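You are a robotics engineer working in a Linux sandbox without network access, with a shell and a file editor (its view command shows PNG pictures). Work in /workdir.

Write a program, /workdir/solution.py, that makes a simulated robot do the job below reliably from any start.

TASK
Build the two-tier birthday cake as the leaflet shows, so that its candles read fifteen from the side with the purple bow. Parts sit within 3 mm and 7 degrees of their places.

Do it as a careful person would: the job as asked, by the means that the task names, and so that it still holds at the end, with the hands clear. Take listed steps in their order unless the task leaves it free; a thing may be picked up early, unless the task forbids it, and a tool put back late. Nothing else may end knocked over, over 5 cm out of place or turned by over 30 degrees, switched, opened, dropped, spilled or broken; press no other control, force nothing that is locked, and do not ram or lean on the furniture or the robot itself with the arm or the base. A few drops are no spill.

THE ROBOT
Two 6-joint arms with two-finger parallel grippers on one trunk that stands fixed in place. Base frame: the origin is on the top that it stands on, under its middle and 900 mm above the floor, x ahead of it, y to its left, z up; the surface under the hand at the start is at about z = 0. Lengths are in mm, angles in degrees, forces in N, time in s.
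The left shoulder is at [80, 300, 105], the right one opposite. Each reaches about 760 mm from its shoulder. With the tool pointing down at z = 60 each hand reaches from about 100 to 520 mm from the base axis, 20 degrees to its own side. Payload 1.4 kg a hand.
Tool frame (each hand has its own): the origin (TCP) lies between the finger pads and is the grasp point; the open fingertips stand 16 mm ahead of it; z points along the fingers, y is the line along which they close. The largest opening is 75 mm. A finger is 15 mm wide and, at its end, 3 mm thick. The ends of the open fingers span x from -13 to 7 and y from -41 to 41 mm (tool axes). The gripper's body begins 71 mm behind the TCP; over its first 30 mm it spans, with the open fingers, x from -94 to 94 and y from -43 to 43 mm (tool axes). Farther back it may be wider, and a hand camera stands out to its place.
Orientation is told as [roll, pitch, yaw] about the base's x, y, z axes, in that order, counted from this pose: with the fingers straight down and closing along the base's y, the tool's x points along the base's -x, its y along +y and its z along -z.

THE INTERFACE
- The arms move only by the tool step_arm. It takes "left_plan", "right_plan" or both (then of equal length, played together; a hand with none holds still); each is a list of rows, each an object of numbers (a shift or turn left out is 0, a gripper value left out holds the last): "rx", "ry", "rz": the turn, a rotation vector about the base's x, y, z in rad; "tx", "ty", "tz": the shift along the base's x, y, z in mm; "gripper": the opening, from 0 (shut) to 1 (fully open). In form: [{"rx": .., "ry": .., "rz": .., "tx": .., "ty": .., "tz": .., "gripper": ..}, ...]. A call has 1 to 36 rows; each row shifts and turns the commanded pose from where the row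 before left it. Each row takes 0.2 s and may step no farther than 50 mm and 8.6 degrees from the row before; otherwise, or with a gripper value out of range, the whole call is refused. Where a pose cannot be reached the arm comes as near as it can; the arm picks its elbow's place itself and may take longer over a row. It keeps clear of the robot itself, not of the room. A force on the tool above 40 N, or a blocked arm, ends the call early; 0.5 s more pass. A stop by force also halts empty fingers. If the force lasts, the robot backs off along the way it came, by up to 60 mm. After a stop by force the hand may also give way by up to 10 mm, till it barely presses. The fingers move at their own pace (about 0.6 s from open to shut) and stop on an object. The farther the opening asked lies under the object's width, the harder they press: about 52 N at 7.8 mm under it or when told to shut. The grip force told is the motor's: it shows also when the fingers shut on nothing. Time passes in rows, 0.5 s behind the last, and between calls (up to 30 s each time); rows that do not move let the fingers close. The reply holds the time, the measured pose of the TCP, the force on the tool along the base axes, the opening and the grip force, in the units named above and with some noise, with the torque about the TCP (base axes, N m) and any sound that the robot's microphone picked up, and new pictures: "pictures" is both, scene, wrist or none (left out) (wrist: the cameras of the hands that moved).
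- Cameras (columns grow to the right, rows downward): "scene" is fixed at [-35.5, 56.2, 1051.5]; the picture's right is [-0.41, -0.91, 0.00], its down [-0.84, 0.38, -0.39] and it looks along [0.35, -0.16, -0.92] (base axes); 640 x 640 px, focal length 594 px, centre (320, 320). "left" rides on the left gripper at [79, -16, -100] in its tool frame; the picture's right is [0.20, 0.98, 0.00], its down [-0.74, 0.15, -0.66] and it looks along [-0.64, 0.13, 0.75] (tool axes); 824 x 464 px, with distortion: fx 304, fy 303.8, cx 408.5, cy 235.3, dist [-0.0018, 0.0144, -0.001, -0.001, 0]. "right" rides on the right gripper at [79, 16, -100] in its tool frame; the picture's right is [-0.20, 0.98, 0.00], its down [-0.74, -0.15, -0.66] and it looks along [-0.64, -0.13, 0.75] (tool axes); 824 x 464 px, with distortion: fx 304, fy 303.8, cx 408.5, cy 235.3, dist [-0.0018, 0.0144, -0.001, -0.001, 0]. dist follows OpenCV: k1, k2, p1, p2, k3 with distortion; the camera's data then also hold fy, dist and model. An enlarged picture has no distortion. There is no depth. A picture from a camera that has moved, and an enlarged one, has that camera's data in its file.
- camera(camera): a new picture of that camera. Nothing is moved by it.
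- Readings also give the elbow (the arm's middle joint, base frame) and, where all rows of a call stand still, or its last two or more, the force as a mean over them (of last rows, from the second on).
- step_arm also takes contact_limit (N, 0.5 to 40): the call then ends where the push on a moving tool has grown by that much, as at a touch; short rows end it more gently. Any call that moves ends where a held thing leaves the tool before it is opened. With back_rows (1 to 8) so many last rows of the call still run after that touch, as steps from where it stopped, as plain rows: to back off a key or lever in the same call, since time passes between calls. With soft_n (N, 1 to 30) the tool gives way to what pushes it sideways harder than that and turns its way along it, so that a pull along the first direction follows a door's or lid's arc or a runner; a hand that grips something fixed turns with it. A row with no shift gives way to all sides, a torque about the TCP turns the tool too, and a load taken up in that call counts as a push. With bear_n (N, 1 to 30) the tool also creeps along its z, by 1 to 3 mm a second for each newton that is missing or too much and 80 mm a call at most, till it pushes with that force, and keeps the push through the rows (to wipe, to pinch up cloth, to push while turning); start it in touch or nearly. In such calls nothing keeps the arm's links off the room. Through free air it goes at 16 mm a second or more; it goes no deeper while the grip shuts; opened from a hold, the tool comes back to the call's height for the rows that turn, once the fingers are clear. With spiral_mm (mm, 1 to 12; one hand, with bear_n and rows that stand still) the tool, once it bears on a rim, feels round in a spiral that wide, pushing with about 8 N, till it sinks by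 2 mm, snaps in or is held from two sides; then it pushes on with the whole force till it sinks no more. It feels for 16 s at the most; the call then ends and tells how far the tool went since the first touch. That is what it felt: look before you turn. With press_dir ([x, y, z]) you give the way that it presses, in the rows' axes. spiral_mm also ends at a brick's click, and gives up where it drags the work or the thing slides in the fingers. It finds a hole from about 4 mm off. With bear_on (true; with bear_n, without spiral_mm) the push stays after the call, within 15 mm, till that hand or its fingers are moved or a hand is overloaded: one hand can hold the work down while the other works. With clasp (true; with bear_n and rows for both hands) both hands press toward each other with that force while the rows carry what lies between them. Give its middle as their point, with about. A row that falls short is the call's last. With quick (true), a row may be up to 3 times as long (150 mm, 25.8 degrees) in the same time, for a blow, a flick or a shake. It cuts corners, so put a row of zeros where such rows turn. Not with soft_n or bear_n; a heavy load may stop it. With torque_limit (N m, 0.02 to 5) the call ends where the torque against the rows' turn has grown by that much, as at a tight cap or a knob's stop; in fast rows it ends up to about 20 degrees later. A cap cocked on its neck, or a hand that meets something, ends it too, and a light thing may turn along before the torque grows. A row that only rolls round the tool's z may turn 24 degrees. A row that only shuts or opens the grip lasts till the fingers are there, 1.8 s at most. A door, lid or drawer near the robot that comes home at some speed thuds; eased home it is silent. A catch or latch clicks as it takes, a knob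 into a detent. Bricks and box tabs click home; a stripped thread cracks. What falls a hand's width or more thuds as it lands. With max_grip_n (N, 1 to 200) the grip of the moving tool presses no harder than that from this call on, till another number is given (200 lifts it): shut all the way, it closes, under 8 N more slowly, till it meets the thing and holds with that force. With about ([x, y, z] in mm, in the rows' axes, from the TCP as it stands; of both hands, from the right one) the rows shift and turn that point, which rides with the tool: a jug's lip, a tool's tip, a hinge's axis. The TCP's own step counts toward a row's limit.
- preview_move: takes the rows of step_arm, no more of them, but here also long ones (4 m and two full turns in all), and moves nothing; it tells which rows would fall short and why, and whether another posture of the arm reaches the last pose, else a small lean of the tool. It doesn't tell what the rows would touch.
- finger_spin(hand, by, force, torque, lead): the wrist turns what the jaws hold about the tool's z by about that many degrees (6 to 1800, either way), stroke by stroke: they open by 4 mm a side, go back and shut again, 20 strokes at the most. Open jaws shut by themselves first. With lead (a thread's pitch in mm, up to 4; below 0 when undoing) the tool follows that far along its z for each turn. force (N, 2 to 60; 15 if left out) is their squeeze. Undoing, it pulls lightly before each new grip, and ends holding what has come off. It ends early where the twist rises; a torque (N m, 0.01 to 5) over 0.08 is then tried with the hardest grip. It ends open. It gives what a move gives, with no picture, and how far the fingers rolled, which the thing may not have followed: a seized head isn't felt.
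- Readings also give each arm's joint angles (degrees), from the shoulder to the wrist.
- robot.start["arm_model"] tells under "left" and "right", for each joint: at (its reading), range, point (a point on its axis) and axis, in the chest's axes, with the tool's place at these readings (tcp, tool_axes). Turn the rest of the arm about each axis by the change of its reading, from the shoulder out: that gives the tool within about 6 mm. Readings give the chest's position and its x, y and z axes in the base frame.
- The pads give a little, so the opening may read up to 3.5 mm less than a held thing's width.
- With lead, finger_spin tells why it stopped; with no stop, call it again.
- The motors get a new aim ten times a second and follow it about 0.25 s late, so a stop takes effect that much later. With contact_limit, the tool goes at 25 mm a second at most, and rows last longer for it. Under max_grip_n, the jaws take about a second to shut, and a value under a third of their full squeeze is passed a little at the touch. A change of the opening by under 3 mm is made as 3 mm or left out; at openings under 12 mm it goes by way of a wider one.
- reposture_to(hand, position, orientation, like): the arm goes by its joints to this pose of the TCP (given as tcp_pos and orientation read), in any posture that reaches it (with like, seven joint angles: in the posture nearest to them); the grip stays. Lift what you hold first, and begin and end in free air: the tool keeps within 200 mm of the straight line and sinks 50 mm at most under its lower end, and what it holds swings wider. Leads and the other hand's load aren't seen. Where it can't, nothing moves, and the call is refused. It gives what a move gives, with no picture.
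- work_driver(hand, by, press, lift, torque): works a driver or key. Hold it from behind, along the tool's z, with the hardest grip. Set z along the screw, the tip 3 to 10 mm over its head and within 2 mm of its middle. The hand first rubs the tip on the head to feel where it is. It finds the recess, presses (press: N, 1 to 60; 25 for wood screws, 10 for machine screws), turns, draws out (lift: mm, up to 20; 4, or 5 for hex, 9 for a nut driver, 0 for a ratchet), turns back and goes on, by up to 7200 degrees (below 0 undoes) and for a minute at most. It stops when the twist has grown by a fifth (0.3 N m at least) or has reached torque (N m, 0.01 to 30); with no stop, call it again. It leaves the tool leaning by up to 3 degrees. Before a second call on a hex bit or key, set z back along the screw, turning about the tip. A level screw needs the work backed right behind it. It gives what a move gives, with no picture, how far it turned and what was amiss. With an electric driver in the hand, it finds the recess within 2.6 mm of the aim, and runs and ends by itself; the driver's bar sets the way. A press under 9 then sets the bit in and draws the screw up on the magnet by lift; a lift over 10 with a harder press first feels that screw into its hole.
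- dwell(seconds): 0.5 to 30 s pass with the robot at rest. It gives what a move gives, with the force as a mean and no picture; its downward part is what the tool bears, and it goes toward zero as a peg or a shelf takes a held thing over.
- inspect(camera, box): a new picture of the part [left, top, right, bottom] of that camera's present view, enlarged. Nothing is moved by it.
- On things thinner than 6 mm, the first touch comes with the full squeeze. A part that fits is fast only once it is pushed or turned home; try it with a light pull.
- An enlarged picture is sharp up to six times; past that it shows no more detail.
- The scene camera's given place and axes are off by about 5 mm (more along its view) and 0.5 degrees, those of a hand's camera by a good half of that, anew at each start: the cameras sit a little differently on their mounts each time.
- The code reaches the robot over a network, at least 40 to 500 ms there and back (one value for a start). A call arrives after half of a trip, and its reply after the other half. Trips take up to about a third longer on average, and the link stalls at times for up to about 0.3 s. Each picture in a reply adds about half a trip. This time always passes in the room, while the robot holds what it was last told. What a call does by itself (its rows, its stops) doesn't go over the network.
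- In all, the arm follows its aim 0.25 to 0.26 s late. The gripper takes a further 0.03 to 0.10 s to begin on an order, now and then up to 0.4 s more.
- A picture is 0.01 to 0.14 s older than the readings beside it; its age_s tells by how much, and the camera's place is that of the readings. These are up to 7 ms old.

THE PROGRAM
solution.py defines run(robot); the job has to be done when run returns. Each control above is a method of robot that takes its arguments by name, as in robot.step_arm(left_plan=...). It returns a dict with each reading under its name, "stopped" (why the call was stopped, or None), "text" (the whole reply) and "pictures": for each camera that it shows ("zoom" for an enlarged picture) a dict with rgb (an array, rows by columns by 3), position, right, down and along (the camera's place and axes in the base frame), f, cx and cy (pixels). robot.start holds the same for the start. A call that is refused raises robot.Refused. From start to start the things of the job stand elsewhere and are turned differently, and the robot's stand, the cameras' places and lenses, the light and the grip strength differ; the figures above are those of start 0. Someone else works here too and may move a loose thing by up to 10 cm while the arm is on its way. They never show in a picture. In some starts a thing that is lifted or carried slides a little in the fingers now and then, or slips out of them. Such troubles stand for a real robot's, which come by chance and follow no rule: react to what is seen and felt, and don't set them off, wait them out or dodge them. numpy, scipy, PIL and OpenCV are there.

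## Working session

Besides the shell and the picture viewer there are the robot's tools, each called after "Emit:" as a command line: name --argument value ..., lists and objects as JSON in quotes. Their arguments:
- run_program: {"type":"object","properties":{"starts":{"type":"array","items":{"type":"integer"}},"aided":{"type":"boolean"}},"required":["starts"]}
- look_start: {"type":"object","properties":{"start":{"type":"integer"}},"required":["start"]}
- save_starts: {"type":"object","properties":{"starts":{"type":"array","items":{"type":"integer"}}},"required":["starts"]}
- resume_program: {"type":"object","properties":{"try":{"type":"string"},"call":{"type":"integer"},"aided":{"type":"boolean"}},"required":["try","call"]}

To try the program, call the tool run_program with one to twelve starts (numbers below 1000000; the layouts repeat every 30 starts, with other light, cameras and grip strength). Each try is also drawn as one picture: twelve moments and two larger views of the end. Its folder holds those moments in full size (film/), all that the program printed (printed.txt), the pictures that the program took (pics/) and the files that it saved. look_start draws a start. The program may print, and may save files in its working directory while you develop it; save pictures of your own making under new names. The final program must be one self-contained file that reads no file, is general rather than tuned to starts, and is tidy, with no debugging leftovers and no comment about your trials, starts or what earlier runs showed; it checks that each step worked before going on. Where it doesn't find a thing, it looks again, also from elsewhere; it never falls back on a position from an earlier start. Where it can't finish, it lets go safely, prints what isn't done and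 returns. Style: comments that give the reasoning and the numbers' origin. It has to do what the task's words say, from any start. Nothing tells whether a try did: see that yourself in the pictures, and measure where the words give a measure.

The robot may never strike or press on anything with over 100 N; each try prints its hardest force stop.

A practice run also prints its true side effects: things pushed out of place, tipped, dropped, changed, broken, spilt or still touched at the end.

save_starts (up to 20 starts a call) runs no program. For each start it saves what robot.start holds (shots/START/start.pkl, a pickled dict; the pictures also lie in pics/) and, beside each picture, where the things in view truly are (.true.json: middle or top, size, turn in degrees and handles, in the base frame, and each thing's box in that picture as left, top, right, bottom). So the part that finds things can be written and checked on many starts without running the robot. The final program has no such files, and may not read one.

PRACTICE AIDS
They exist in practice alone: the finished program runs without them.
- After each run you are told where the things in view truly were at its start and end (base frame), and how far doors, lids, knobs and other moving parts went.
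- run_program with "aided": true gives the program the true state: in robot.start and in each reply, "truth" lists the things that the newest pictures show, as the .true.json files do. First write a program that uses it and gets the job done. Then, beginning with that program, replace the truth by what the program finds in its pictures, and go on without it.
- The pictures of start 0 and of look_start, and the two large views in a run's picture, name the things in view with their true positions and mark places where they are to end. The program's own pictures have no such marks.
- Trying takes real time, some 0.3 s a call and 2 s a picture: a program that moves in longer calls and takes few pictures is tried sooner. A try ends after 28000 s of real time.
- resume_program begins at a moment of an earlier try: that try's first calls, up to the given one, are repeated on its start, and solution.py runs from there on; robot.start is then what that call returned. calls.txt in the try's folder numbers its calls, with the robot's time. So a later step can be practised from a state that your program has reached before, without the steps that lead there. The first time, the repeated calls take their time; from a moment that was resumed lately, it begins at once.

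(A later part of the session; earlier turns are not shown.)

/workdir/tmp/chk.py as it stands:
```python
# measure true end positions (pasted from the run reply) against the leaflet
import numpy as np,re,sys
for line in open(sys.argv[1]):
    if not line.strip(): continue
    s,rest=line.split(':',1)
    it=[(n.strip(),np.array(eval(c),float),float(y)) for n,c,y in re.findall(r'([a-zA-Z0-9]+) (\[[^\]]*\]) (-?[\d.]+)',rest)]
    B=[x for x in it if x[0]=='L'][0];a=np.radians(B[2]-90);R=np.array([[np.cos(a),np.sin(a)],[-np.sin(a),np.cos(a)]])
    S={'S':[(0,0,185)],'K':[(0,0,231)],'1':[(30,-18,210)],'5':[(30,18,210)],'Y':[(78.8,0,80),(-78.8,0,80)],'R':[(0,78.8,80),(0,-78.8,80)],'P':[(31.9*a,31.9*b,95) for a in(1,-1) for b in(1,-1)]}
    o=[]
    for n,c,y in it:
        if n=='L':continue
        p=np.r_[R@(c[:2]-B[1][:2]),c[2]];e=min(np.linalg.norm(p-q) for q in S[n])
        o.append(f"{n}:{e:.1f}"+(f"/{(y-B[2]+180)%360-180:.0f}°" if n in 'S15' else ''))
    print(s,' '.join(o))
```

Emit:
run_program --starts '[465,466,467,468,469,470,471,472,473,474,475,476]'

```text
start 465: the program ran to its end; ended at 1538 s after 920 calls; force stops 0; side effects: none; picture: runs/061_start465/film.png
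truly, at the start (base frame, mm): large pink cake middle [273.0, -147.0, 40.0], turned 175.0 degrees; white cake pillar middle [440.0, 277.0, 57.0], turned -9.0 degrees; white cake pillar middle [443.0, 193.0, 57.0], turned -110.0 degrees; white cake pillar middle [398.0, 200.0, 57.0], turned -25.0 degrees; white cake pillar middle [284.0, 82.0, 57.0], turned 12.0 degrees; red rose pick middle [597.0, 180.0, 11.0], turned 57.0 degrees; red rose pick middle [647.0, 146.0, 11.0], turned 166.0 degrees; yellow rose pick middle [276.0, 164.0, 17.0], turned -120.0 degrees; small pink cake middle [330.0, -415.0, 73.0], turned -91.0 degrees; purple one candle middle [186.0, -348.0, 44.0], turned -91.0 degrees; purple five candle middle [185.0, -423.0, 44.0], turned -91.0 degrees; gold crown topper middle [273.0, -551.0, 45.0], turned 150.0 degrees; water bottle cap middle [382.0, 312.0, 7.0], turned -90.0 degrees; leaflet middle [548.0, -220.0, 133.0], turned -90.0 degrees; dark trimmings board middle [418.0, 155.0, 22.0], turned -90.0 degrees; dark tier board middle [285.0, -434.0, 15.0], turned -91.0 degrees
truly, at the end (base frame, mm): large pink cake middle [273.0, -147.0, 40.0], turned 175.0 degrees; white cake pillar middle [307.0, -118.0, 95.0], turned 36.0 degrees; white cake pillar middle [244.0, -112.0, 95.0], turned -57.0 degrees; white cake pillar middle [301.0, -182.0, 95.0], turned -29.0 degrees; white cake pillar middle [238.0, -177.0, 95.0], turned 75.0 degrees; red rose pick middle [351.0, -154.0, 80.0], turned -174.0 degrees; red rose pick middle [194.0, -140.0, 80.0], turned -95.0 degrees; yellow rose pick middle [266.0, -225.0, 80.0], turned -47.0 degrees; yellow rose pick middle [280.0, -69.0, 80.0], turned 9.0 degrees; small pink cake middle [273.0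, -147.0, 185.0], turned 174.0 degrees; purple one candle middle [293.0, -119.0, 210.0], turned 174.0 degrees; purple five candle middle [257.0, -115.0, 210.0], turned 179.0 degrees; gold crown topper middle [272.0, -147.0, 231.0], turned -25.0 degrees; dark tier board middle [284.0, -437.0, 15.0], turned -90.0 degrees
the candle 5 does not find its way in
The cake is built.

start 466: the program ran to its end; ended at 4318 s after 2145 calls; force stops 0; side effects: flavour bottle was pushed out of place; cake candle five is still touched; picture: runs/061_start466/film.png
truly, at the start (base frame, mm): large pink cake middle [252.0, -66.0, 40.0], turned -91.0 degrees; white cake pillar middle [309.0, 227.0, 57.0], turned 27.0 degrees; white cake pillar middle [551.0, 193.0, 57.0], turned -117.0 degrees; white cake pillar middle [276.0, 440.0, 12.0], turned -160.0 degrees; white cake pillar middle [549.0, 250.0, 57.0], turned 171.0 degrees; red rose pick middle [284.0, 173.0, 17.0], turned 27.0 degrees; red rose pick middle [626.0, 372.0, 11.0], turned 112.0 degrees; yellow rose pick middle [441.0, 385.0, 25.0], turned -44.0 degrees; yellow rose pick middle [399.0, 284.0, 34.0], turned -132.0 degrees; small pink cake middle [335.0, -330.0, 73.0], turned -88.0 degrees; purple one candle middle [187.0, -272.0, 44.0], turned -88.0 degrees; purple five candle middle [190.0, -347.0, 44.0], turned -88.0 degrees; gold crown topper middle [176.0, -483.0, 45.0], turned 173.0 degrees; dark trimmings board middle [426.0, 239.0, 22.0], turned -90.0 degrees; water bottle cap middle [382.0, 412.0, 7.0], turned -90.0 degrees; dark tier board middle [290.0, -352.0, 15.0], turned -88.0 degrees
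truly, at the end (base frame, mm): large pink cake middle [252.0, -64.0, 40.0], turned -90.0 degrees; white cake pillar middle [220.0, -96.0, 95.0], turned 60.0 degrees; white cake pillar middle [284.0, -96.0, 95.0], turned -177.0 degrees; white cake pillar middle [220.0, -31.0, 95.0], turned 16.0 degrees; white cake pillar middle [284.0, -32.0, 95.0], turned 103.0 degrees; red rose pick middle [252.0, -142.0, 80.0], turned 163.0 degrees; red rose pick middle [253.0, 15.0, 80.0], turned 110.0 degrees; yellow rose pick middle [174.0, -63.0, 80.0], turned 80.0 degrees; yellow rose pick middle [331.0, -64.0, 80.0], turned -104.0 degrees; small pink cake middle [466.0, -281.0, 56.0], turned -133.0 degrees; purple one candle middle [461.0, -167.0, 12.0], turned -97.0 degrees; purple five candle middle [260.0, -439.0, 370.0], turned 147.0 degrees; gold crown topper middle [471.0, -275.0, 101.0], turned -57.0 degrees; dark tier board middle [290.0, -352.0, 15.0], turned -88.0 degrees; water bottle cap middle [382.0, 412.0, 7.0], turned -90.0 degrees; dark trimmings board middle [426.0, 239.0, 22.0], turned -90.0 degrees
the small cake is not seen in its place
the candle 5 has not stayed in its place
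Not done: candle 5.

start 467: the program ran to its end; ended at 1551 s after 1002 calls; force stops 0; side effects: none; picture: runs/061_start467/film.png
truly, at the start (base frame, mm): large pink cake middle [213.0, -51.0, 40.0], turned -178.0 degrees; white cake pillar middle [541.0, 144.0, 57.0], turned -11.0 degrees; white cake pillar middle [414.0, 288.0, 57.0], turned -179.0 degrees; white cake pillar middle [291.0, 336.0, 57.0], turned -76.0 degrees; white cake pillar middle [538.0, 286.0, 57.0], turned -5.0 degrees; red rose pick middle [451.0, -4.0, 11.0], turned 40.0 degrees; red rose pick middle [576.0, 379.0, 22.0], turned 21.0 degrees; yellow rose pick middle [429.0, 67.0, 22.0], turned 128.0 degrees; yellow rose pick middle [272.0, 175.0, 17.0], turned 116.0 degrees; small pink cake middle [333.0, -347.0, 73.0], turned -91.0 degrees; purple one candle middle [189.0, -279.0, 44.0], turned -91.0 degrees; purple five candle middle [187.0, -354.0, 44.0], turned -91.0 degrees; gold crown topper middle [169.0, -475.0, 45.0], turned 92.0 degrees; dark trimmings board middle [418.0, 255.0, 22.0], turned -90.0 degrees; water bottle cap middle [382.0, 412.0, 7.0], turned -90.0 degrees; dark tier board middle [287.0, -366.0, 15.0], turned -91.0 degrees
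truly, at the end (base frame, mm): large pink cake middle [213.0, -51.0, 40.0], turned -178.0 degrees; white cake pillar middle [180.0, -21.0, 95.0], turned -63.0 degrees; white cake pillar middle [244.0, -19.0, 95.0], turned 123.0 degrees; white cake pillar middle [182.0, -85.0, 95.0], turned -137.0 degrees; white cake pillar middle [246.0, -83.0, 95.0], turned -102.0 degrees; red rose pick middle [291.0, -49.0, 80.0], turned -104.0 degrees; red rose pick middle [135.0, -54.0, 80.0], turned -97.0 degrees; yellow rose pick middle [211.0, 27.0, 80.0], turned 117.0 degrees; yellow rose pick middle [215.0, -130.0, 80.0], turned 140.0 degrees; small pink cake middle [214.0, -53.0, 185.0], turned -178.0 degrees; purple one candle middle [230.0, -23.0, 210.0], turned -178.0 degrees; purple five candle middle [194.0, -24.0, 210.0], turned -178.0 degrees; gold crown topper middle [214.0, -54.0, 231.0], turned -75.0 degrees; dark tier board middle [287.0, -366.0, 15.0], turned -91.0 degrees; dark trimmings board middle [418.0, 255.0, 22.0], turned -90.0 degrees
the right arm stopped: stopped in row 3 (right hand): the held thing left the tool; the commanded pose is now the measured one
the right arm stopped: stopped in row 3 (right hand): the held thing left the tool; the commanded pose is now the measured one
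The cake is built.

start 468: the program ran to its end; ended at 1729 s after 1011 calls; force stops 0; side effects: none; picture: runs/061_start468/film.png
truly, at the start (base frame, mm): large pink cake middle [298.0, -30.0, 40.0], turned -178.0 degrees; white cake pillar middle [409.0, 302.0, 33.0], turned 84.0 degrees; white cake pillar middle [465.0, 459.0, 12.0], turned -175.0 degrees; white cake pillar middle [546.0, 153.0, 57.0], turned -2.0 degrees; white cake pillar middle [325.0, 211.0, 57.0], turned -138.0 degrees; red rose pick middle [424.0, 267.0, 25.0], turned -26.0 degrees; red rose pick middle [617.0, 202.0, 11.0], turned -67.0 degrees; yellow rose pick middle [313.0, 265.0, 21.0], turned -63.0 degrees; yellow rose pick middle [433.0, 181.0, 21.0], turned 33.0 degrees; small pink cake middle [320.0, -327.0, 73.0], turned -86.0 degrees; purple one candle middle [171.0, -272.0, 44.0], turned -86.0 degrees; gold crown topper middle [231.0, -460.0, 45.0], turned 40.0 degrees; dark trimmings board middle [418.0, 255.0, 22.0], turned -90.0 degrees; water bottle cap middle [382.0, 412.0, 7.0], turned -90.0 degrees; dark tier board middle [276.0, -350.0, 15.0], turned -86.0 degrees; leaflet middle [554.0, -144.0, 133.0], turned -92.0 degrees
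truly, at the end (base frame, mm): large pink cake middle [299.0, -29.0, 40.0], turned -178.0 degrees; white cake pillar middle [268.0, -62.0, 95.0], turned -114.0 degrees; white cake pillar middle [266.0, 3.0, 95.0], turned 7.0 degrees; red rose pick middle [221.0, -31.0, 80.0], turned -92.0 degrees; yellow rose pick middle [296.0, 50.0, 80.0], turned -107.0 degrees; yellow rose pick middle [302.0, -107.0, 80.0], turned 155.0 degrees; small pink cake middle [299.0, -29.0, 185.0], turned -180.0 degrees; purple one candle middle [316.0, 1.0, 210.0], turned -178.0 degrees; purple five candle middle [280.0, 1.0, 210.0], turned 178.0 degrees; gold crown topper middle [299.0, -29.0, 231.0], turned -133.0 degrees; dark tier board middle [276.0, -350.0, 15.0], turned -86.0 degrees; water bottle cap middle [382.0, 412.0, 7.0], turned -90.0 degrees
the red rose calls for another grip
no clear route for the left arm
the fingers missed the candle 1
the fingers missed the candle 1
the fingers missed the candle 1
The cake is built.

start 469: the program ran to its end; ended at 1113 s after 724 calls; force stops 0; side effects: none; picture: runs/061_start469/film.png
truly, at the start (base frame, mm): large pink cake middle [305.0, -159.0, 40.0], turned -85.0 degrees; white cake pillar middle [305.0, 147.0, 57.0], turned 144.0 degrees; white cake pillar middle [552.0, 245.0, 57.0], turned 23.0 degrees; white cake pillar middle [420.0, 142.0, 57.0], turned 139.0 degrees; white cake pillar middle [305.0, 211.0, 57.0], turned 171.0 degrees; red rose pick middle [601.0, 65.0, 22.0], turned -129.0 degrees; red rose pick middle [394.0, 93.0, 34.0], turned 85.0 degrees; yellow rose pick middle [304.0, 104.0, 21.0], turned -10.0 degrees; small pink cake middle [337.0, -479.0, 73.0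], turned -89.0 degrees; purple one candle middle [191.0, -416.0, 44.0], turned -89.0 degrees; purple five candle middle [192.0, -491.0, 44.0], turned -89.0 degrees; gold crown topper middle [117.0, -471.0, 14.0], turned 84.0 degrees; water bottle cap middle [382.0, 312.0, 7.0], turned -90.0 degrees; leaflet middle [548.0, -220.0, 133.0], turned -90.0 degrees; dark trimmings board middle [418.0, 155.0, 22.0], turned -90.0 degrees; dark tier board middle [292.0, -499.0, 15.0], turned -89.0 degrees
truly, at the end (base frame, mm): large pink cake middle [306.0, -159.0, 40.0], turned -85.0 degrees; white cake pillar middle [340.0, -188.0, 95.0], turned -178.0 degrees; white cake pillar middle [271.0, -129.0, 95.0], turned 25.0 degrees; white cake pillar middle [277.0, -193.0, 95.0], turned 170.0 degrees; white cake pillar middle [335.0, -124.0, 95.0], turned -166.0 degrees; red rose pick middle [298.0, -81.0, 80.0], turned 78.0 degrees; red rose pick middle [312.0, -237.0, 80.0], turned 91.0 degrees; yellow rose pick middle [227.0, -165.0, 80.0], turned 1.0 degrees; yellow rose pick middle [384.0, -152.0, 80.0], turned -173.0 degrees; small pink cake middle [307.0, -158.0, 185.0], turned -85.0 degrees; purple one candle middle [276.0, -143.0, 210.0], turned -86.0 degrees; purple five candle middle [278.0, -179.0, 210.0], turned -85.0 degrees; gold crown topper middle [307.0, -158.0, 231.0], turned -59.0 degrees; dark tier board middle [292.0, -499.0, 15.0], turned -89.0 degrees
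the red rose calls for another grip
the red rose calls for another grip
The cake is built.

start 470: the program ran to its end; ended at 2722 s after 1472 calls; force stops 0; side effects: none; picture: runs/061_start470/film.png
truly, at the start (base frame, mm): large pink cake middle [272.0, -149.0, 40.0], turned 95.0 degrees; white cake pillar middle [387.0, -37.0, 12.0], turned 36.0 degrees; white cake pillar middle [530.0, 209.0, 57.0], turned -13.0 degrees; white cake pillar middle [296.0, 197.0, 57.0], turned -142.0 degrees; white cake pillar middle [412.0, 179.0, 57.0], turned -130.0 degrees; red rose pick middle [502.0, 3.0, 22.0], turned -87.0 degrees; red rose pick middle [210.0, 20.0, 22.0], turned -146.0 degrees; yellow rose pick middle [229.0, 66.0, 11.0], turned -175.0 degrees; yellow rose pick middle [434.0, 45.0, 25.0], turned 63.0 degrees; small pink cake middle [332.0, -411.0, 73.0], turned -88.0 degrees; purple one candle middle [184.0, -353.0, 44.0], turned -88.0 degrees; purple five candle middle [187.0, -428.0, 44.0], turned -88.0 degrees; gold crown topper middle [118.0, -560.0, 14.0], turned 2.0 degrees; water bottle cap middle [382.0, 312.0, 7.0], turned -90.0 degrees; leaflet middle [558.0, -237.0, 133.0], turned -90.0 degrees; dark trimmings board middle [418.0, 155.0, 22.0], turned -90.0 degrees
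truly, at the end (base frame, mm): large pink cake middle [273.0, -148.0, 40.0], turned 95.0 degrees; red rose pick middle [266.0, -70.0, 80.0], turned 65.0 degrees; red rose pick middle [280.0, -226.0, 80.0], turned -152.0 degrees; yellow rose pick middle [195.0, -155.0, 80.0], turned -108.0 degrees; small pink cake middle [273.0, -149.0, 185.0], turned 94.0 degrees; purple one candle middle [210.0, 240.0, 12.0], turned 142.0 degrees; purple five candle middle [302.0, -128.0, 210.0], turned 94.0 degrees; gold crown topper middle [274.0, -149.0, 231.0], turned -172.0 degrees; dark tier board middle [288.0, -433.0, 15.0], turned -88.0 degrees; water bottle cap middle [382.0, 312.0, 7.0], turned -90.0 degrees
the candle 1 sits otherwise in the fingers than was planned for
the candle 1 could not be got to its place with that grip
the candle 1 is not as it was
the candle 1 could not be got to its place with that grip
the candle 1 could not be got to its place with that grip
the candle 1 could not be got to its place with that grip
the candle 1 could not be got to its place with that grip
the candle 1 could not be got to its place with that grip
the candle 1 could not be got to its place with that grip
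the candle 1 could not be got to its place with that grip
the candle 1 could not be got to its place with that grip
the candle 1 could not be got to its place with that grip
the candle 1 could not be got to its place with that grip
the candle 1 could not be got to its place with that grip
Not done: candle 1.

start 471: the program ran to its end; ended at 1301 s after 851 calls; force stops 0; side effects: none; picture: runs/061_start471/film.png
truly, at the start (base frame, mm): large pink cake middle [267.0, -27.0, 40.0], turned -96.0 degrees; white cake pillar middle [270.0, 383.0, 47.0], turned 133.0 degrees; white cake pillar middle [302.0, 223.0, 57.0], turned 43.0 degrees; white cake pillar middle [411.0, 279.0, 33.0], turned -98.0 degrees; red rose pick middle [419.0, 341.0, 32.0], turned 123.0 degrees; red rose pick middle [547.0, 261.0, 32.0], turned 25.0 degrees; yellow rose pick middle [407.0, 203.0, 21.0], turned -90.0 degrees; small pink cake middle [325.0, -313.0, 73.0], turned -86.0 degrees; purple one candle middle [176.0, -258.0, 44.0], turned -86.0 degrees; purple five candle middle [181.0, -333.0, 44.0], turned -86.0 degrees; gold crown topper middle [207.0, -176.0, 14.0], turned 159.0 degrees; dark trimmings board middle [418.0, 255.0, 22.0], turned -90.0 degrees; water bottle cap middle [382.0, 412.0, 7.0], turned -90.0 degrees; dark tier board middle [282.0, -336.0, 15.0], turned -86.0 degrees; leaflet middle [554.0, -140.0, 133.0], turned -92.0 degrees; water bottle middle [678.0, 304.0, 106.0], turned -98.0 degrees
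truly, at the end (base frame, mm): large pink cake middle [266.0, -27.0, 40.0], turned -96.0 degrees; white cake pillar middle [231.0, -55.0, 95.0], turned 41.0 degrees; white cake pillar middle [302.0, 2.0, 95.0], turned 25.0 degrees; white cake pillar middle [238.0, 9.0, 95.0], turned 71.0 degrees; red rose pick middle [274.0, 52.0, 80.0], turned 121.0 degrees; red rose pick middle [258.0, -105.0, 80.0], turned -132.0 degrees; yellow rose pick middle [188.0, -19.0, 80.0], turned -12.0 degrees; small pink cake middle [267.0, -27.0, 185.0], turned -96.0 degrees; purple one candle middle [239.0, -7.0, 210.0], turned -95.0 degrees; purple five candle middle [235.0, -43.0, 210.0], turned -91.0 degrees; gold crown topper middle [266.0, -27.0, 231.0], turned 165.0 degrees; dark tier board middle [281.0, -336.0, 15.0], turned -86.0 degrees; water bottle cap middle [382.0, 412.0, 7.0], turned -90.0 degrees; dark trimmings board middle [418.0, 255.0, 22.0], turned -90.0 degrees
the left arm stopped: stopped in row 7 (left hand): the held thing left the tool; the commanded pose is now the measured one
the left arm would pass a joint's limit
The cake is built.

start 472: the program ran to its end; ended at 1742 s after 1119 calls; force stops 0; side effects: none; picture: runs/061_start472/film.png
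truly, at the start (base frame, mm): large pink cake middle [255.0, -159.0, 40.0], turned -93.0 degrees; white cake pillar middle [292.0, 194.0, 57.0], turned -9.0 degrees; white cake pillar middle [466.0, 335.0, 12.0], turned -179.0 degrees; white cake pillar middle [303.0, 248.0, 57.0], turned -179.0 degrees; white cake pillar middle [307.0, 70.0, 57.0], turned 73.0 degrees; red rose pick middle [285.0, 23.0, 17.0], turned 121.0 degrees; red rose pick middle [399.0, 74.0, 32.0], turned 92.0 degrees; yellow rose pick middle [271.0, 114.0, 17.0], turned 30.0 degrees; yellow rose pick middle [516.0, 165.0, 32.0], turned 44.0 degrees; small pink cake middle [338.0, -425.0, 73.0], turned -90.0 degrees; purple five candle middle [193.0, -435.0, 44.0], turned -90.0 degrees; gold crown topper middle [168.0, -565.0, 45.0], turned 146.0 degrees; water bottle cap middle [382.0, 312.0, 7.0], turned -90.0 degrees; dark trimmings board middle [418.0, 155.0, 22.0], turned -90.0 degrees; leaflet middle [557.0, -207.0, 133.0], turned -90.0 degrees; dark tier board middle [293.0, -445.0, 15.0], turned -90.0 degrees
truly, at the end (base frame, mm): large pink cake middle [257.0, -158.0, 40.0], turned -93.0 degrees; white cake pillar middle [291.0, -127.0, 95.0], turned -9.0 degrees; white cake pillar middle [227.0, -124.0, 95.0], turned 164.0 degrees; red rose pick middle [253.0, -236.0, 80.0], turned 131.0 degrees; red rose pick middle [261.0, -80.0, 80.0], turned 3.0 degrees; yellow rose pick middle [179.0, -154.0, 80.0], turned 72.0 degrees; yellow rose pick middle [335.0, -162.0, 80.0], turned -113.0 degrees; small pink cake middle [258.0, -158.0, 185.0], turned -93.0 degrees; purple one candle middle [229.0, -139.0, 210.0], turned -94.0 degrees; purple five candle middle [227.0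, -175.0, 210.0], turned -95.0 degrees; gold crown topper middle [258.0, -158.0, 231.0], turned 173.0 degrees; dark tier board middle [293.0, -445.0, 15.0], turned -90.0 degrees; water bottle cap middle [382.0, 312.0, 7.0], turned -90.0 degrees
the candle 5 sits otherwise in the fingers than was planned for
the candle 5 sits otherwise in the fingers than was planned for
the candle 5 sits otherwise in the fingers than was planned for
the candle 5 does not find its way in
The cake is built.

start 473: the program ran to its end; ended at 1706 s after 963 calls; force stops 0; side effects: none; picture: runs/061_start473/film.png
truly, at the start (base frame, mm): large pink cake middle [223.0, -29.0, 40.0], turned -97.0 degrees; white cake pillar middle [431.0, 169.0, 57.0], turned -49.0 degrees; white cake pillar middle [535.0, 349.0, 57.0], turned 57.0 degrees; white cake pillar middle [396.0, 295.0, 57.0], turned -110.0 degrees; white cake pillar middle [528.0, 66.0, 15.0], turned -2.0 degrees; red rose pick middle [612.0, 329.0, 11.0], turned -79.0 degrees; red rose pick middle [534.0, 175.0, 32.0], turned 156.0 degrees; yellow rose pick middle [328.0, 232.0, 34.0], turned -92.0 degrees; yellow rose pick middle [293.0, 296.0, 21.0], turned 7.0 degrees; small pink cake middle [321.0, -324.0, 73.0], turned -87.0 degrees; purple one candle middle [172.0, -268.0, 44.0], turned -87.0 degrees; purple five candle middle [176.0, -343.0, 44.0], turned -87.0 degrees; gold crown topper middle [179.0, -397.0, 45.0], turned -17.0 degrees; dark trimmings board middle [418.0, 255.0, 22.0], turned -90.0 degrees; water bottle cap middle [382.0, 412.0, 7.0], turned -90.0 degrees; dark tier board middle [277.0, -347.0, 15.0], turned -87.0 degrees
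truly, at the end (base frame, mm): large pink cake middle [222.0, -29.0, 40.0], turned -98.0 degrees; white cake pillar middle [258.0, -1.0, 95.0], turned -57.0 degrees; white cake pillar middle [250.0, -64.0, 95.0], turned -15.0 degrees; white cake pillar middle [195.0, 7.0, 95.0], turned -96.0 degrees; white cake pillar middle [187.0, -56.0, 95.0], turned -38.0 degrees; red rose pick middle [233.0, 49.0, 80.0], turned -4.0 degrees; red rose pick middle [212.0, -107.0, 80.0], turned -49.0 degrees; yellow rose pick middle [144.0, -19.0, 80.0], turned -152.0 degrees; yellow rose pick middle [300.0, -39.0, 80.0], turned -124.0 degrees; small pink cake middle [223.0, -27.0, 185.0], turned -97.0 degrees; purple one candle middle [195.0, -6.0, 210.0], turned -97.0 degrees; purple five candle middle [191.0, -42.0, 210.0], turned -97.0 degrees; gold crown topper middle [223.0, -27.0, 231.0], turned 22.0 degrees; dark tier board middle [277.0, -347.0, 15.0], turned -87.0 degrees; water bottle cap middle [382.0, 412.0, 7.0], turned -90.0 degrees
no grip suits the pillar
the pillar could not be made out in the hand
The cake is built.

start 474: the program ran to its end; ended at 1448 s after 888 calls; force stops 0; side effects: none; picture: runs/061_start474/film.png
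truly, at the start (base frame, mm): large pink cake middle [250.0, -147.0, 40.0], turned -88.0 degrees; white cake pillar middle [440.0, 245.0, 57.0], turned -3.0 degrees; white cake pillar middle [554.0, 225.0, 57.0], turned -92.0 degrees; white cake pillar middle [418.0, 62.0, 57.0], turned 47.0 degrees; white cake pillar middle [510.0, 83.0, 57.0], turned -146.0 degrees; red rose pick middle [534.0, 98.0, 32.0], turned 134.0 degrees; red rose pick middle [277.0, -38.0, 28.0], turned -86.0 degrees; yellow rose pick middle [157.0, 164.0, 15.0], turned -159.0 degrees; yellow rose pick middle [448.0, 73.0, 32.0], turned -79.0 degrees; small pink cake middle [322.0, -441.0, 73.0], turned -83.0 degrees; gold crown topper middle [337.0, -319.0, 20.0], turned 12.0 degrees; water bottle cap middle [382.0, 312.0, 7.0], turned -90.0 degrees; leaflet middle [555.0, -214.0, 133.0], turned -92.0 degrees; dark trimmings board middle [418.0, 155.0, 22.0], turned -90.0 degrees; dark tier board middle [280.0, -466.0, 15.0], turned -83.0 degrees; water bottle middle [678.0, 204.0, 106.0], turned -98.0 degrees
truly, at the end (base frame, mm): large pink cake middle [250.0, -147.0, 40.0], turned -88.0 degrees; white cake pillar middle [284.0, -177.0, 95.0], turned 24.0 degrees; white cake pillar middle [218.0, -116.0, 95.0], turned -70.0 degrees; white cake pillar middle [281.0, -114.0, 95.0], turned -88.0 degrees; red rose pick middle [247.0, -68.0, 80.0], turned 45.0 degrees; red rose pick middle [254.0, -226.0, 80.0], turned -29.0 degrees; yellow rose pick middle [172.0, -150.0, 80.0], turned -117.0 degrees; yellow rose pick middle [329.0, -144.0, 80.0], turned 33.0 degrees; small pink cake middle [252.0, -147.0, 185.0], turned -88.0 degrees; purple one candle middle [221.0, -130.0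, 210.0], turned -86.0 degrees; purple five candle middle [222.0, -166.0, 210.0], turned -92.0 degrees; gold crown topper middle [252.0, -146.0, 231.0], turned 29.0 degrees; dark tier board middle [280.0, -467.0, 15.0], turned -83.0 degrees; water bottle cap middle [382.0, 312.0, 7.0], turned -90.0 degrees
the yellow rose sits otherwise in the fingers than was planned for
the left arm stopped: out of reach
The cake is built.

start 475: the program ran to its end; ended at 1439 s after 790 calls; force stops 0; side effects: none; picture: runs/061_start475/film.png
truly, at the start (base frame, mm): large pink cake middle [283.0, -154.0, 40.0], turned -88.0 degrees; white cake pillar middle [479.0, 294.0, 47.0], turned -73.0 degrees; white cake pillar middle [519.0, 52.0, 57.0], turned -127.0 degrees; white cake pillar middle [313.0, 215.0, 57.0], turned 155.0 degrees; white cake pillar middle [567.0, 146.0, 47.0], turned -133.0 degrees; red rose pick middle [635.0, 159.0, 11.0], turned -19.0 degrees; red rose pick middle [435.0, 164.0, 25.0], turned 42.0 degrees; yellow rose pick middle [407.0, 49.0, 21.0], turned 72.0 degrees; yellow rose pick middle [432.0, 275.0, 25.0], turned -102.0 degrees; small pink cake middle [335.0, -412.0, 73.0], turned -92.0 degrees; purple one candle middle [192.0, -343.0, 44.0], turned -92.0 degrees; purple five candle middle [190.0, -418.0, 44.0], turned -92.0 degrees; gold crown topper middle [187.0, -605.0, 14.0], turned 155.0 degrees; water bottle cap middle [382.0, 312.0, 7.0], turned -90.0 degrees; leaflet middle [548.0, -220.0, 133.0], turned -90.0 degrees; dark trimmings board middle [418.0, 155.0, 22.0], turned -90.0 degrees
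truly, at the end (base frame, mm): large pink cake middle [284.0, -156.0, 40.0], turned -89.0 degrees; white cake pillar middle [251.0, -125.0, 95.0], turned -56.0 degrees; white cake pillar middle [315.0, -123.0, 95.0], turned -105.0 degrees; white cake pillar middle [253.0, -189.0, 95.0], turned -169.0 degrees; red rose pick middle [282.0, -77.0, 80.0], turned 113.0 degrees; red rose pick middle [286.0, -234.0, 80.0], turned -45.0 degrees; yellow rose pick middle [362.0, -154.0, 80.0], turned -91.0 degrees; yellow rose pick middle [205.0, -157.0, 80.0], turned -150.0 degrees; small pink cake middle [284.0, -156.0, 185.0], turned -87.0 degrees; purple one candle middle [254.0, -140.0, 210.0], turned -85.0 degrees; purple five candle middle [255.0, -176.0, 210.0], turned -88.0 degrees; gold crown topper middle [285.0, -156.0, 231.0], turned -101.0 degrees; dark tier board middle [290.0, -431.0, 15.0], turned -92.0 degrees; water bottle cap middle [382.0, 312.0, 7.0], turned -90.0 degrees
the crown sits otherwise in the fingers than was planned for
The cake is built.

start 476: the program ran to its end; ended at 1490 s after 906 calls; force stops 0; side effects: none; picture: runs/061_start476/film.png
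truly, at the start (base frame, mm): large pink cake middle [213.0, 5.0, 40.0], turned -88.0 degrees; white cake pillar middle [416.0, 383.0, 57.0], turned -2.0 degrees; white cake pillar middle [568.0, 242.0, 47.0], turned 75.0 degrees; white cake pillar middle [552.0, 411.0, 57.0], turned -138.0 degrees; red rose pick middle [658.0, 396.0, 11.0], turned -92.0 degrees; red rose pick middle [299.0, 342.0, 34.0], turned 10.0 degrees; yellow rose pick middle [410.0, 365.0, 32.0], turned -27.0 degrees; yellow rose pick middle [316.0, 368.0, 21.0], turned 26.0 degrees; small pink cake middle [326.0, -308.0, 73.0], turned -86.0 degrees; purple one candle middle [176.0, -255.0, 44.0], turned -86.0 degrees; purple five candle middle [182.0, -330.0, 44.0], turned -86.0 degrees; gold crown topper middle [272.0, -199.0, 20.0], turned -169.0 degrees; dark trimmings board middle [418.0, 305.0, 22.0], turned -90.0 degrees; dark tier board middle [282.0, -331.0, 15.0], turned -86.0 degrees; water bottle cap middle [382.0, 462.0, 7.0], turned -90.0 degrees; purple mug middle [624.0, -406.0, 46.0], turned -18.0 degrees
truly, at the end (base frame, mm): large pink cake middle [213.0, 5.0, 40.0], turned -88.0 degrees; white cake pillar middle [183.0, -28.0, 95.0], turned 39.0 degrees; white cake pillar middle [181.0, 36.0, 95.0], turned 138.0 degrees; white cake pillar middle [244.0, 38.0, 95.0], turned 97.0 degrees; red rose pick middle [211.0, 84.0, 80.0], turned -23.0 degrees; yellow rose pick middle [135.0, 3.0, 80.0], turned -35.0 degrees; small pink cake middle [215.0, 5.0, 185.0], turned -88.0 degrees; purple one candle middle [184.0, 22.0, 210.0], turned -88.0 degrees; purple five candle middle [185.0, -14.0, 210.0], turned -86.0 degrees; gold crown topper middle [215.0, 5.0, 231.0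], turned 120.0 degrees; dark tier board middle [282.0, -332.0, 15.0], turned -86.0 degrees; water bottle cap middle [382.0, 462.0, 7.0], turned -90.0 degrees; dark trimmings board middle [418.0, 305.0, 22.0], turned -90.0 degrees
the left arm stopped: stopped in row 8 (left hand): the held thing left the tool; the commanded pose is now the measured one
The cake is built.
```

```bash
cd /workdir; cat > tmp/e61.txt <<'E'
465: L [273,-147,40] 175 P [307,-118,95] 0 P [244,-112,95] 0 P [301,-182,95] 0 P [238,-177,95] 0 R [351,-154,80] 0 R [194,-140,80] 0 Y [266,-225,80] 0 Y [280,-69,80] 0 S [273,-147,185] 174 1 [293,-119,210] 174 5 [257,-115,210] 179 K [272,-147,231] 0
467: L [213,-51,40] -178 P [180,-21,95] 0 P [244,-19,95] 0 P [182,-85,95] 0 P [246,-83,95] 0 R [291,-49,80] 0 R [135,-54,80] 0 Y [211,27,80] 0 Y [215,-130,80] 0 S [214,-53,185] -178 1 [230,-23,210] -178 5 [194,-24,210] -178 K [214,-54,231] 0
468: L [299,-29,40] -178 P [268,-62,95] 0 P [266,3,95] 0 R [221,-31,80] 0 Y [296,50,80] 0 Y [302,-107,80] 0 S [299,-29,185] -180 1 [316,1,210] -178 5 [280,1,210] 178 K [299,-29,231] 0
469: L [306,-159,40] -85 P [340,-188,95] 0 P [271,-129,95] 0 P [277,-193,95] 0 P [335,-124,95] 0 R [298,-81,80] 0 R [312,-237,80] 0 Y [227,-165,80] 0 Y [384,-152,80] 0 S [307,-158,185] -85 1 [276,-143,210] -86 5 [278,-179,210] -85 K [307,-158,231] 0
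471: L [266,-27,40] -96 P [231,-55,95] 0 P [302,2,95] 0 P [238,9,95] 0 R [274,52,80] 0 R [258,-105,80] 0 Y [188,-19,80] 0 S [267,-27,185] -96 1 [239,-7,210] -95 5 [235,-43,210] -91 K [266,-27,231] 0
472: L [257,-158,40] -93 P [291,-127,95] 0 P [227,-124,95] 0 R [253,-236,80] 0 R [261,-80,80] 0 Y [179,-154,80] 0 Y [335,-162,80] 0 S [258,-158,185] -93 1 [229,-139,210] -94 5 [227,-175,210] -95 K [258,-158,231] 0
473: L [222,-29,40] -98 P [258,-1,95] 0 P [250,-64,95] 0 P [195,7,95] 0 P [187,-56,95] 0 R [233,49,80] 0 R [212,-107,80] 0 Y [144,-19,80] 0 Y [300,-39,80] 0 S [223,-27,185] -97 1 [195,-6,210] -97 5 [191,-42,210] -97 K [223,-27,231] 0
474: L [250,-147,40] -88 P [284,-177,95] 0 P [218,-116,95] 0 P [281,-114,95] 0 R [247,-68,80] 0 R [254,-226,80] 0 Y [172,-150,80] 0 Y [329,-144,80] 0 S [252,-147,185] -88 1 [221,-130,210] -86 5 [222,-166,210] -92 K [252,-146,231] 0
475: L [284,-156,40] -89 P [251,-125,95] 0 P [315,-123,95] 0 P [253,-189,95] 0 R [282,-77,80] 0 R [286,-234,80] 0 Y [362,-154,80] 0 Y [205,-157,80] 0 S [284,-156,185] -87 1 [254,-140,210] -85 5 [255,-176,210] -88 K [285,-156,231] 0
476: L [213,5,40] -88 P [183,-28,95] 0 P [181,36,95] 0 P [244,38,95] 0 R [211,84,80] 0 Y [135,3,80] 0 S [215,5,185] -88 1 [184,22,210] -88 5 [185,-14,210] -86 K [215,5,231] 0
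E
python3 tmp/chk.py tmp/e61.txt; md5sum solution.py; ls runs/061_start466 runs/061_start466/film; ls runs/061_start466/pics | wc -l; cat runs/061_start466/printed.txt
```

```text
465 P:0.6 P:0.4 P:1.1 P:1.1 R:0.5 R:0.5 Y:0.5 Y:0.5 S:0.0/-1° 1:0.6/-1° 5:0.9/4° K:1.0
467 P:0.8 P:1.0 P:1.0 P:1.2 R:1.1 R:0.8 Y:1.1 Y:0.8 S:2.2/0° 1:2.6/0° 5:2.4/0° K:3.2
468 P:0.2 P:1.2 R:1.1 Y:0.4 Y:0.8 S:0.0/-2° 1:0.6/0° 5:0.6/-4° K:0.0
469 P:0.6 P:1.1 P:0.6 P:0.4 R:1.2 R:1.0 Y:1.0 Y:0.5 S:1.4/0° 1:1.6/-1° 5:0.6/0° K:1.4
471 P:0.4 P:1.1 P:1.0 R:0.7 R:0.4 Y:0.4 S:1.0/0° 1:1.4/1° 5:1.4/5° K:0.0
472 P:0.9 P:0.5 R:0.7 R:0.7 Y:0.7 Y:0.7 S:1.0/0° 1:1.2/-1° 5:1.1/-2° K:1.0
473 P:0.9 P:1.3 P:0.2 P:1.0 R:0.0 R:1.0 Y:1.0 Y:1.0 S:2.2/1° 1:1.0/1° 5:1.4/1° K:2.2
474 P:1.3 P:1.0 P:0.2 R:0.4 R:1.3 Y:0.8 Y:0.4 S:2.0/0° 1:1.6/2° 5:1.4/-4° K:2.2
475 P:0.6 P:0.6 P:0.6 R:0.7 R:1.0 Y:1.0 Y:0.4 S:0.0/2° 1:1.5/4° 5:1.6/1° K:1.0
476 P:0.8 P:1.0 P:0.2 R:0.8 Y:1.1 S:2.0/0° 1:1.6/0° 5:1.4/2° K:2.0
9fd0f665f546ade0fe44eb3c7d2b3072  solution.py
runs/061_start466:
calls.txt
film
film.png
pics
printed.txt
solution.py

runs/061_start466/film:
00_0s.png
01_72s.png
02_164s.png
03_449s.png
04_773s.png
05_1069s.png
06_1463s.png
07_2003s.png
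08_2600s.png
09_3196s.png
10_3730s.png
11_4318s.png
1068
the small cake is not seen in its place
the candle 5 has not stayed in its place
Not done: candle 5.
```

View /workdir/runs/061_start466/film.png

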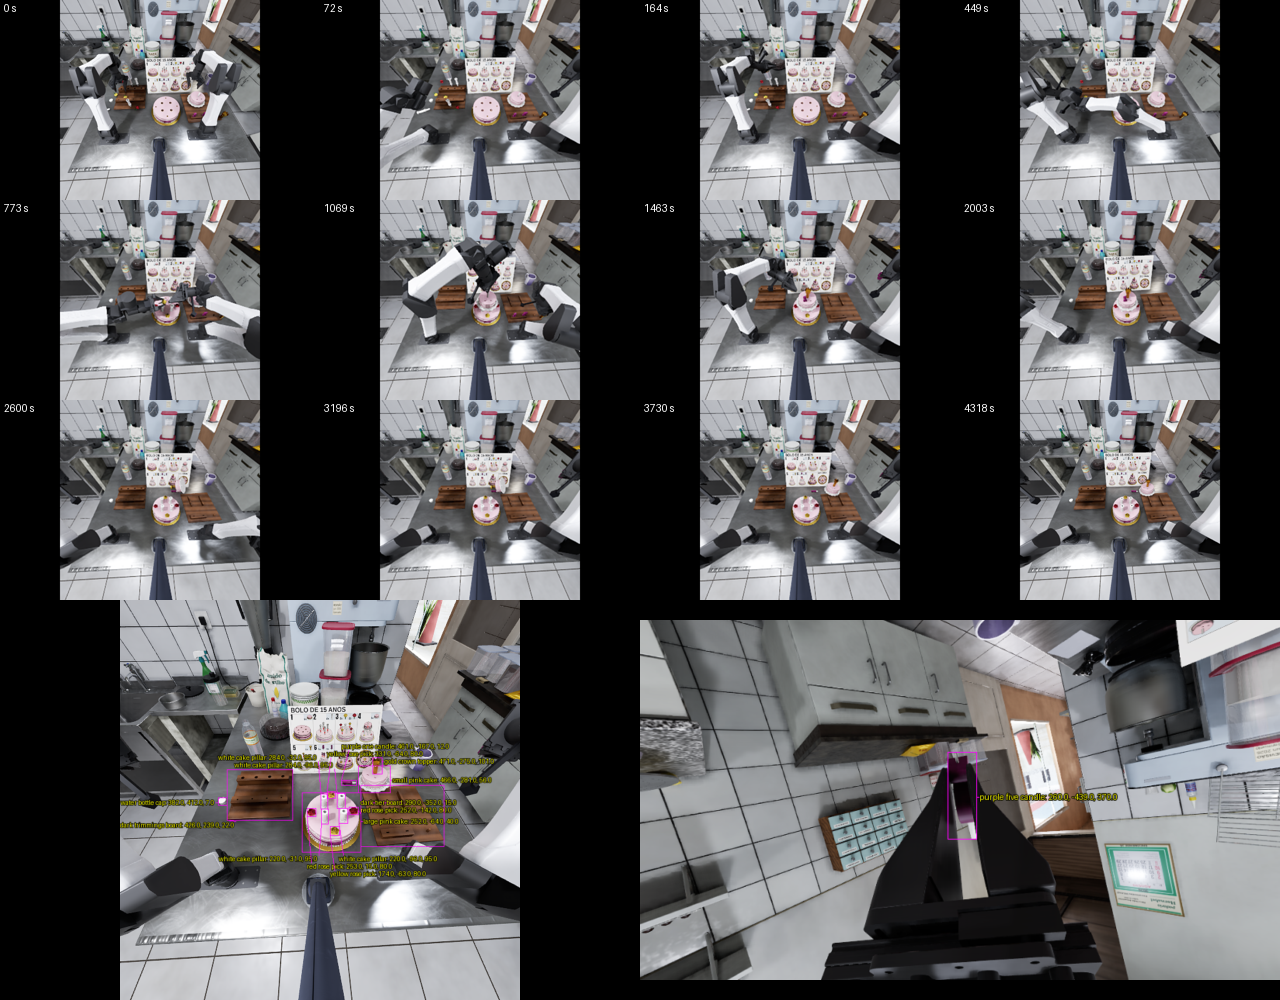

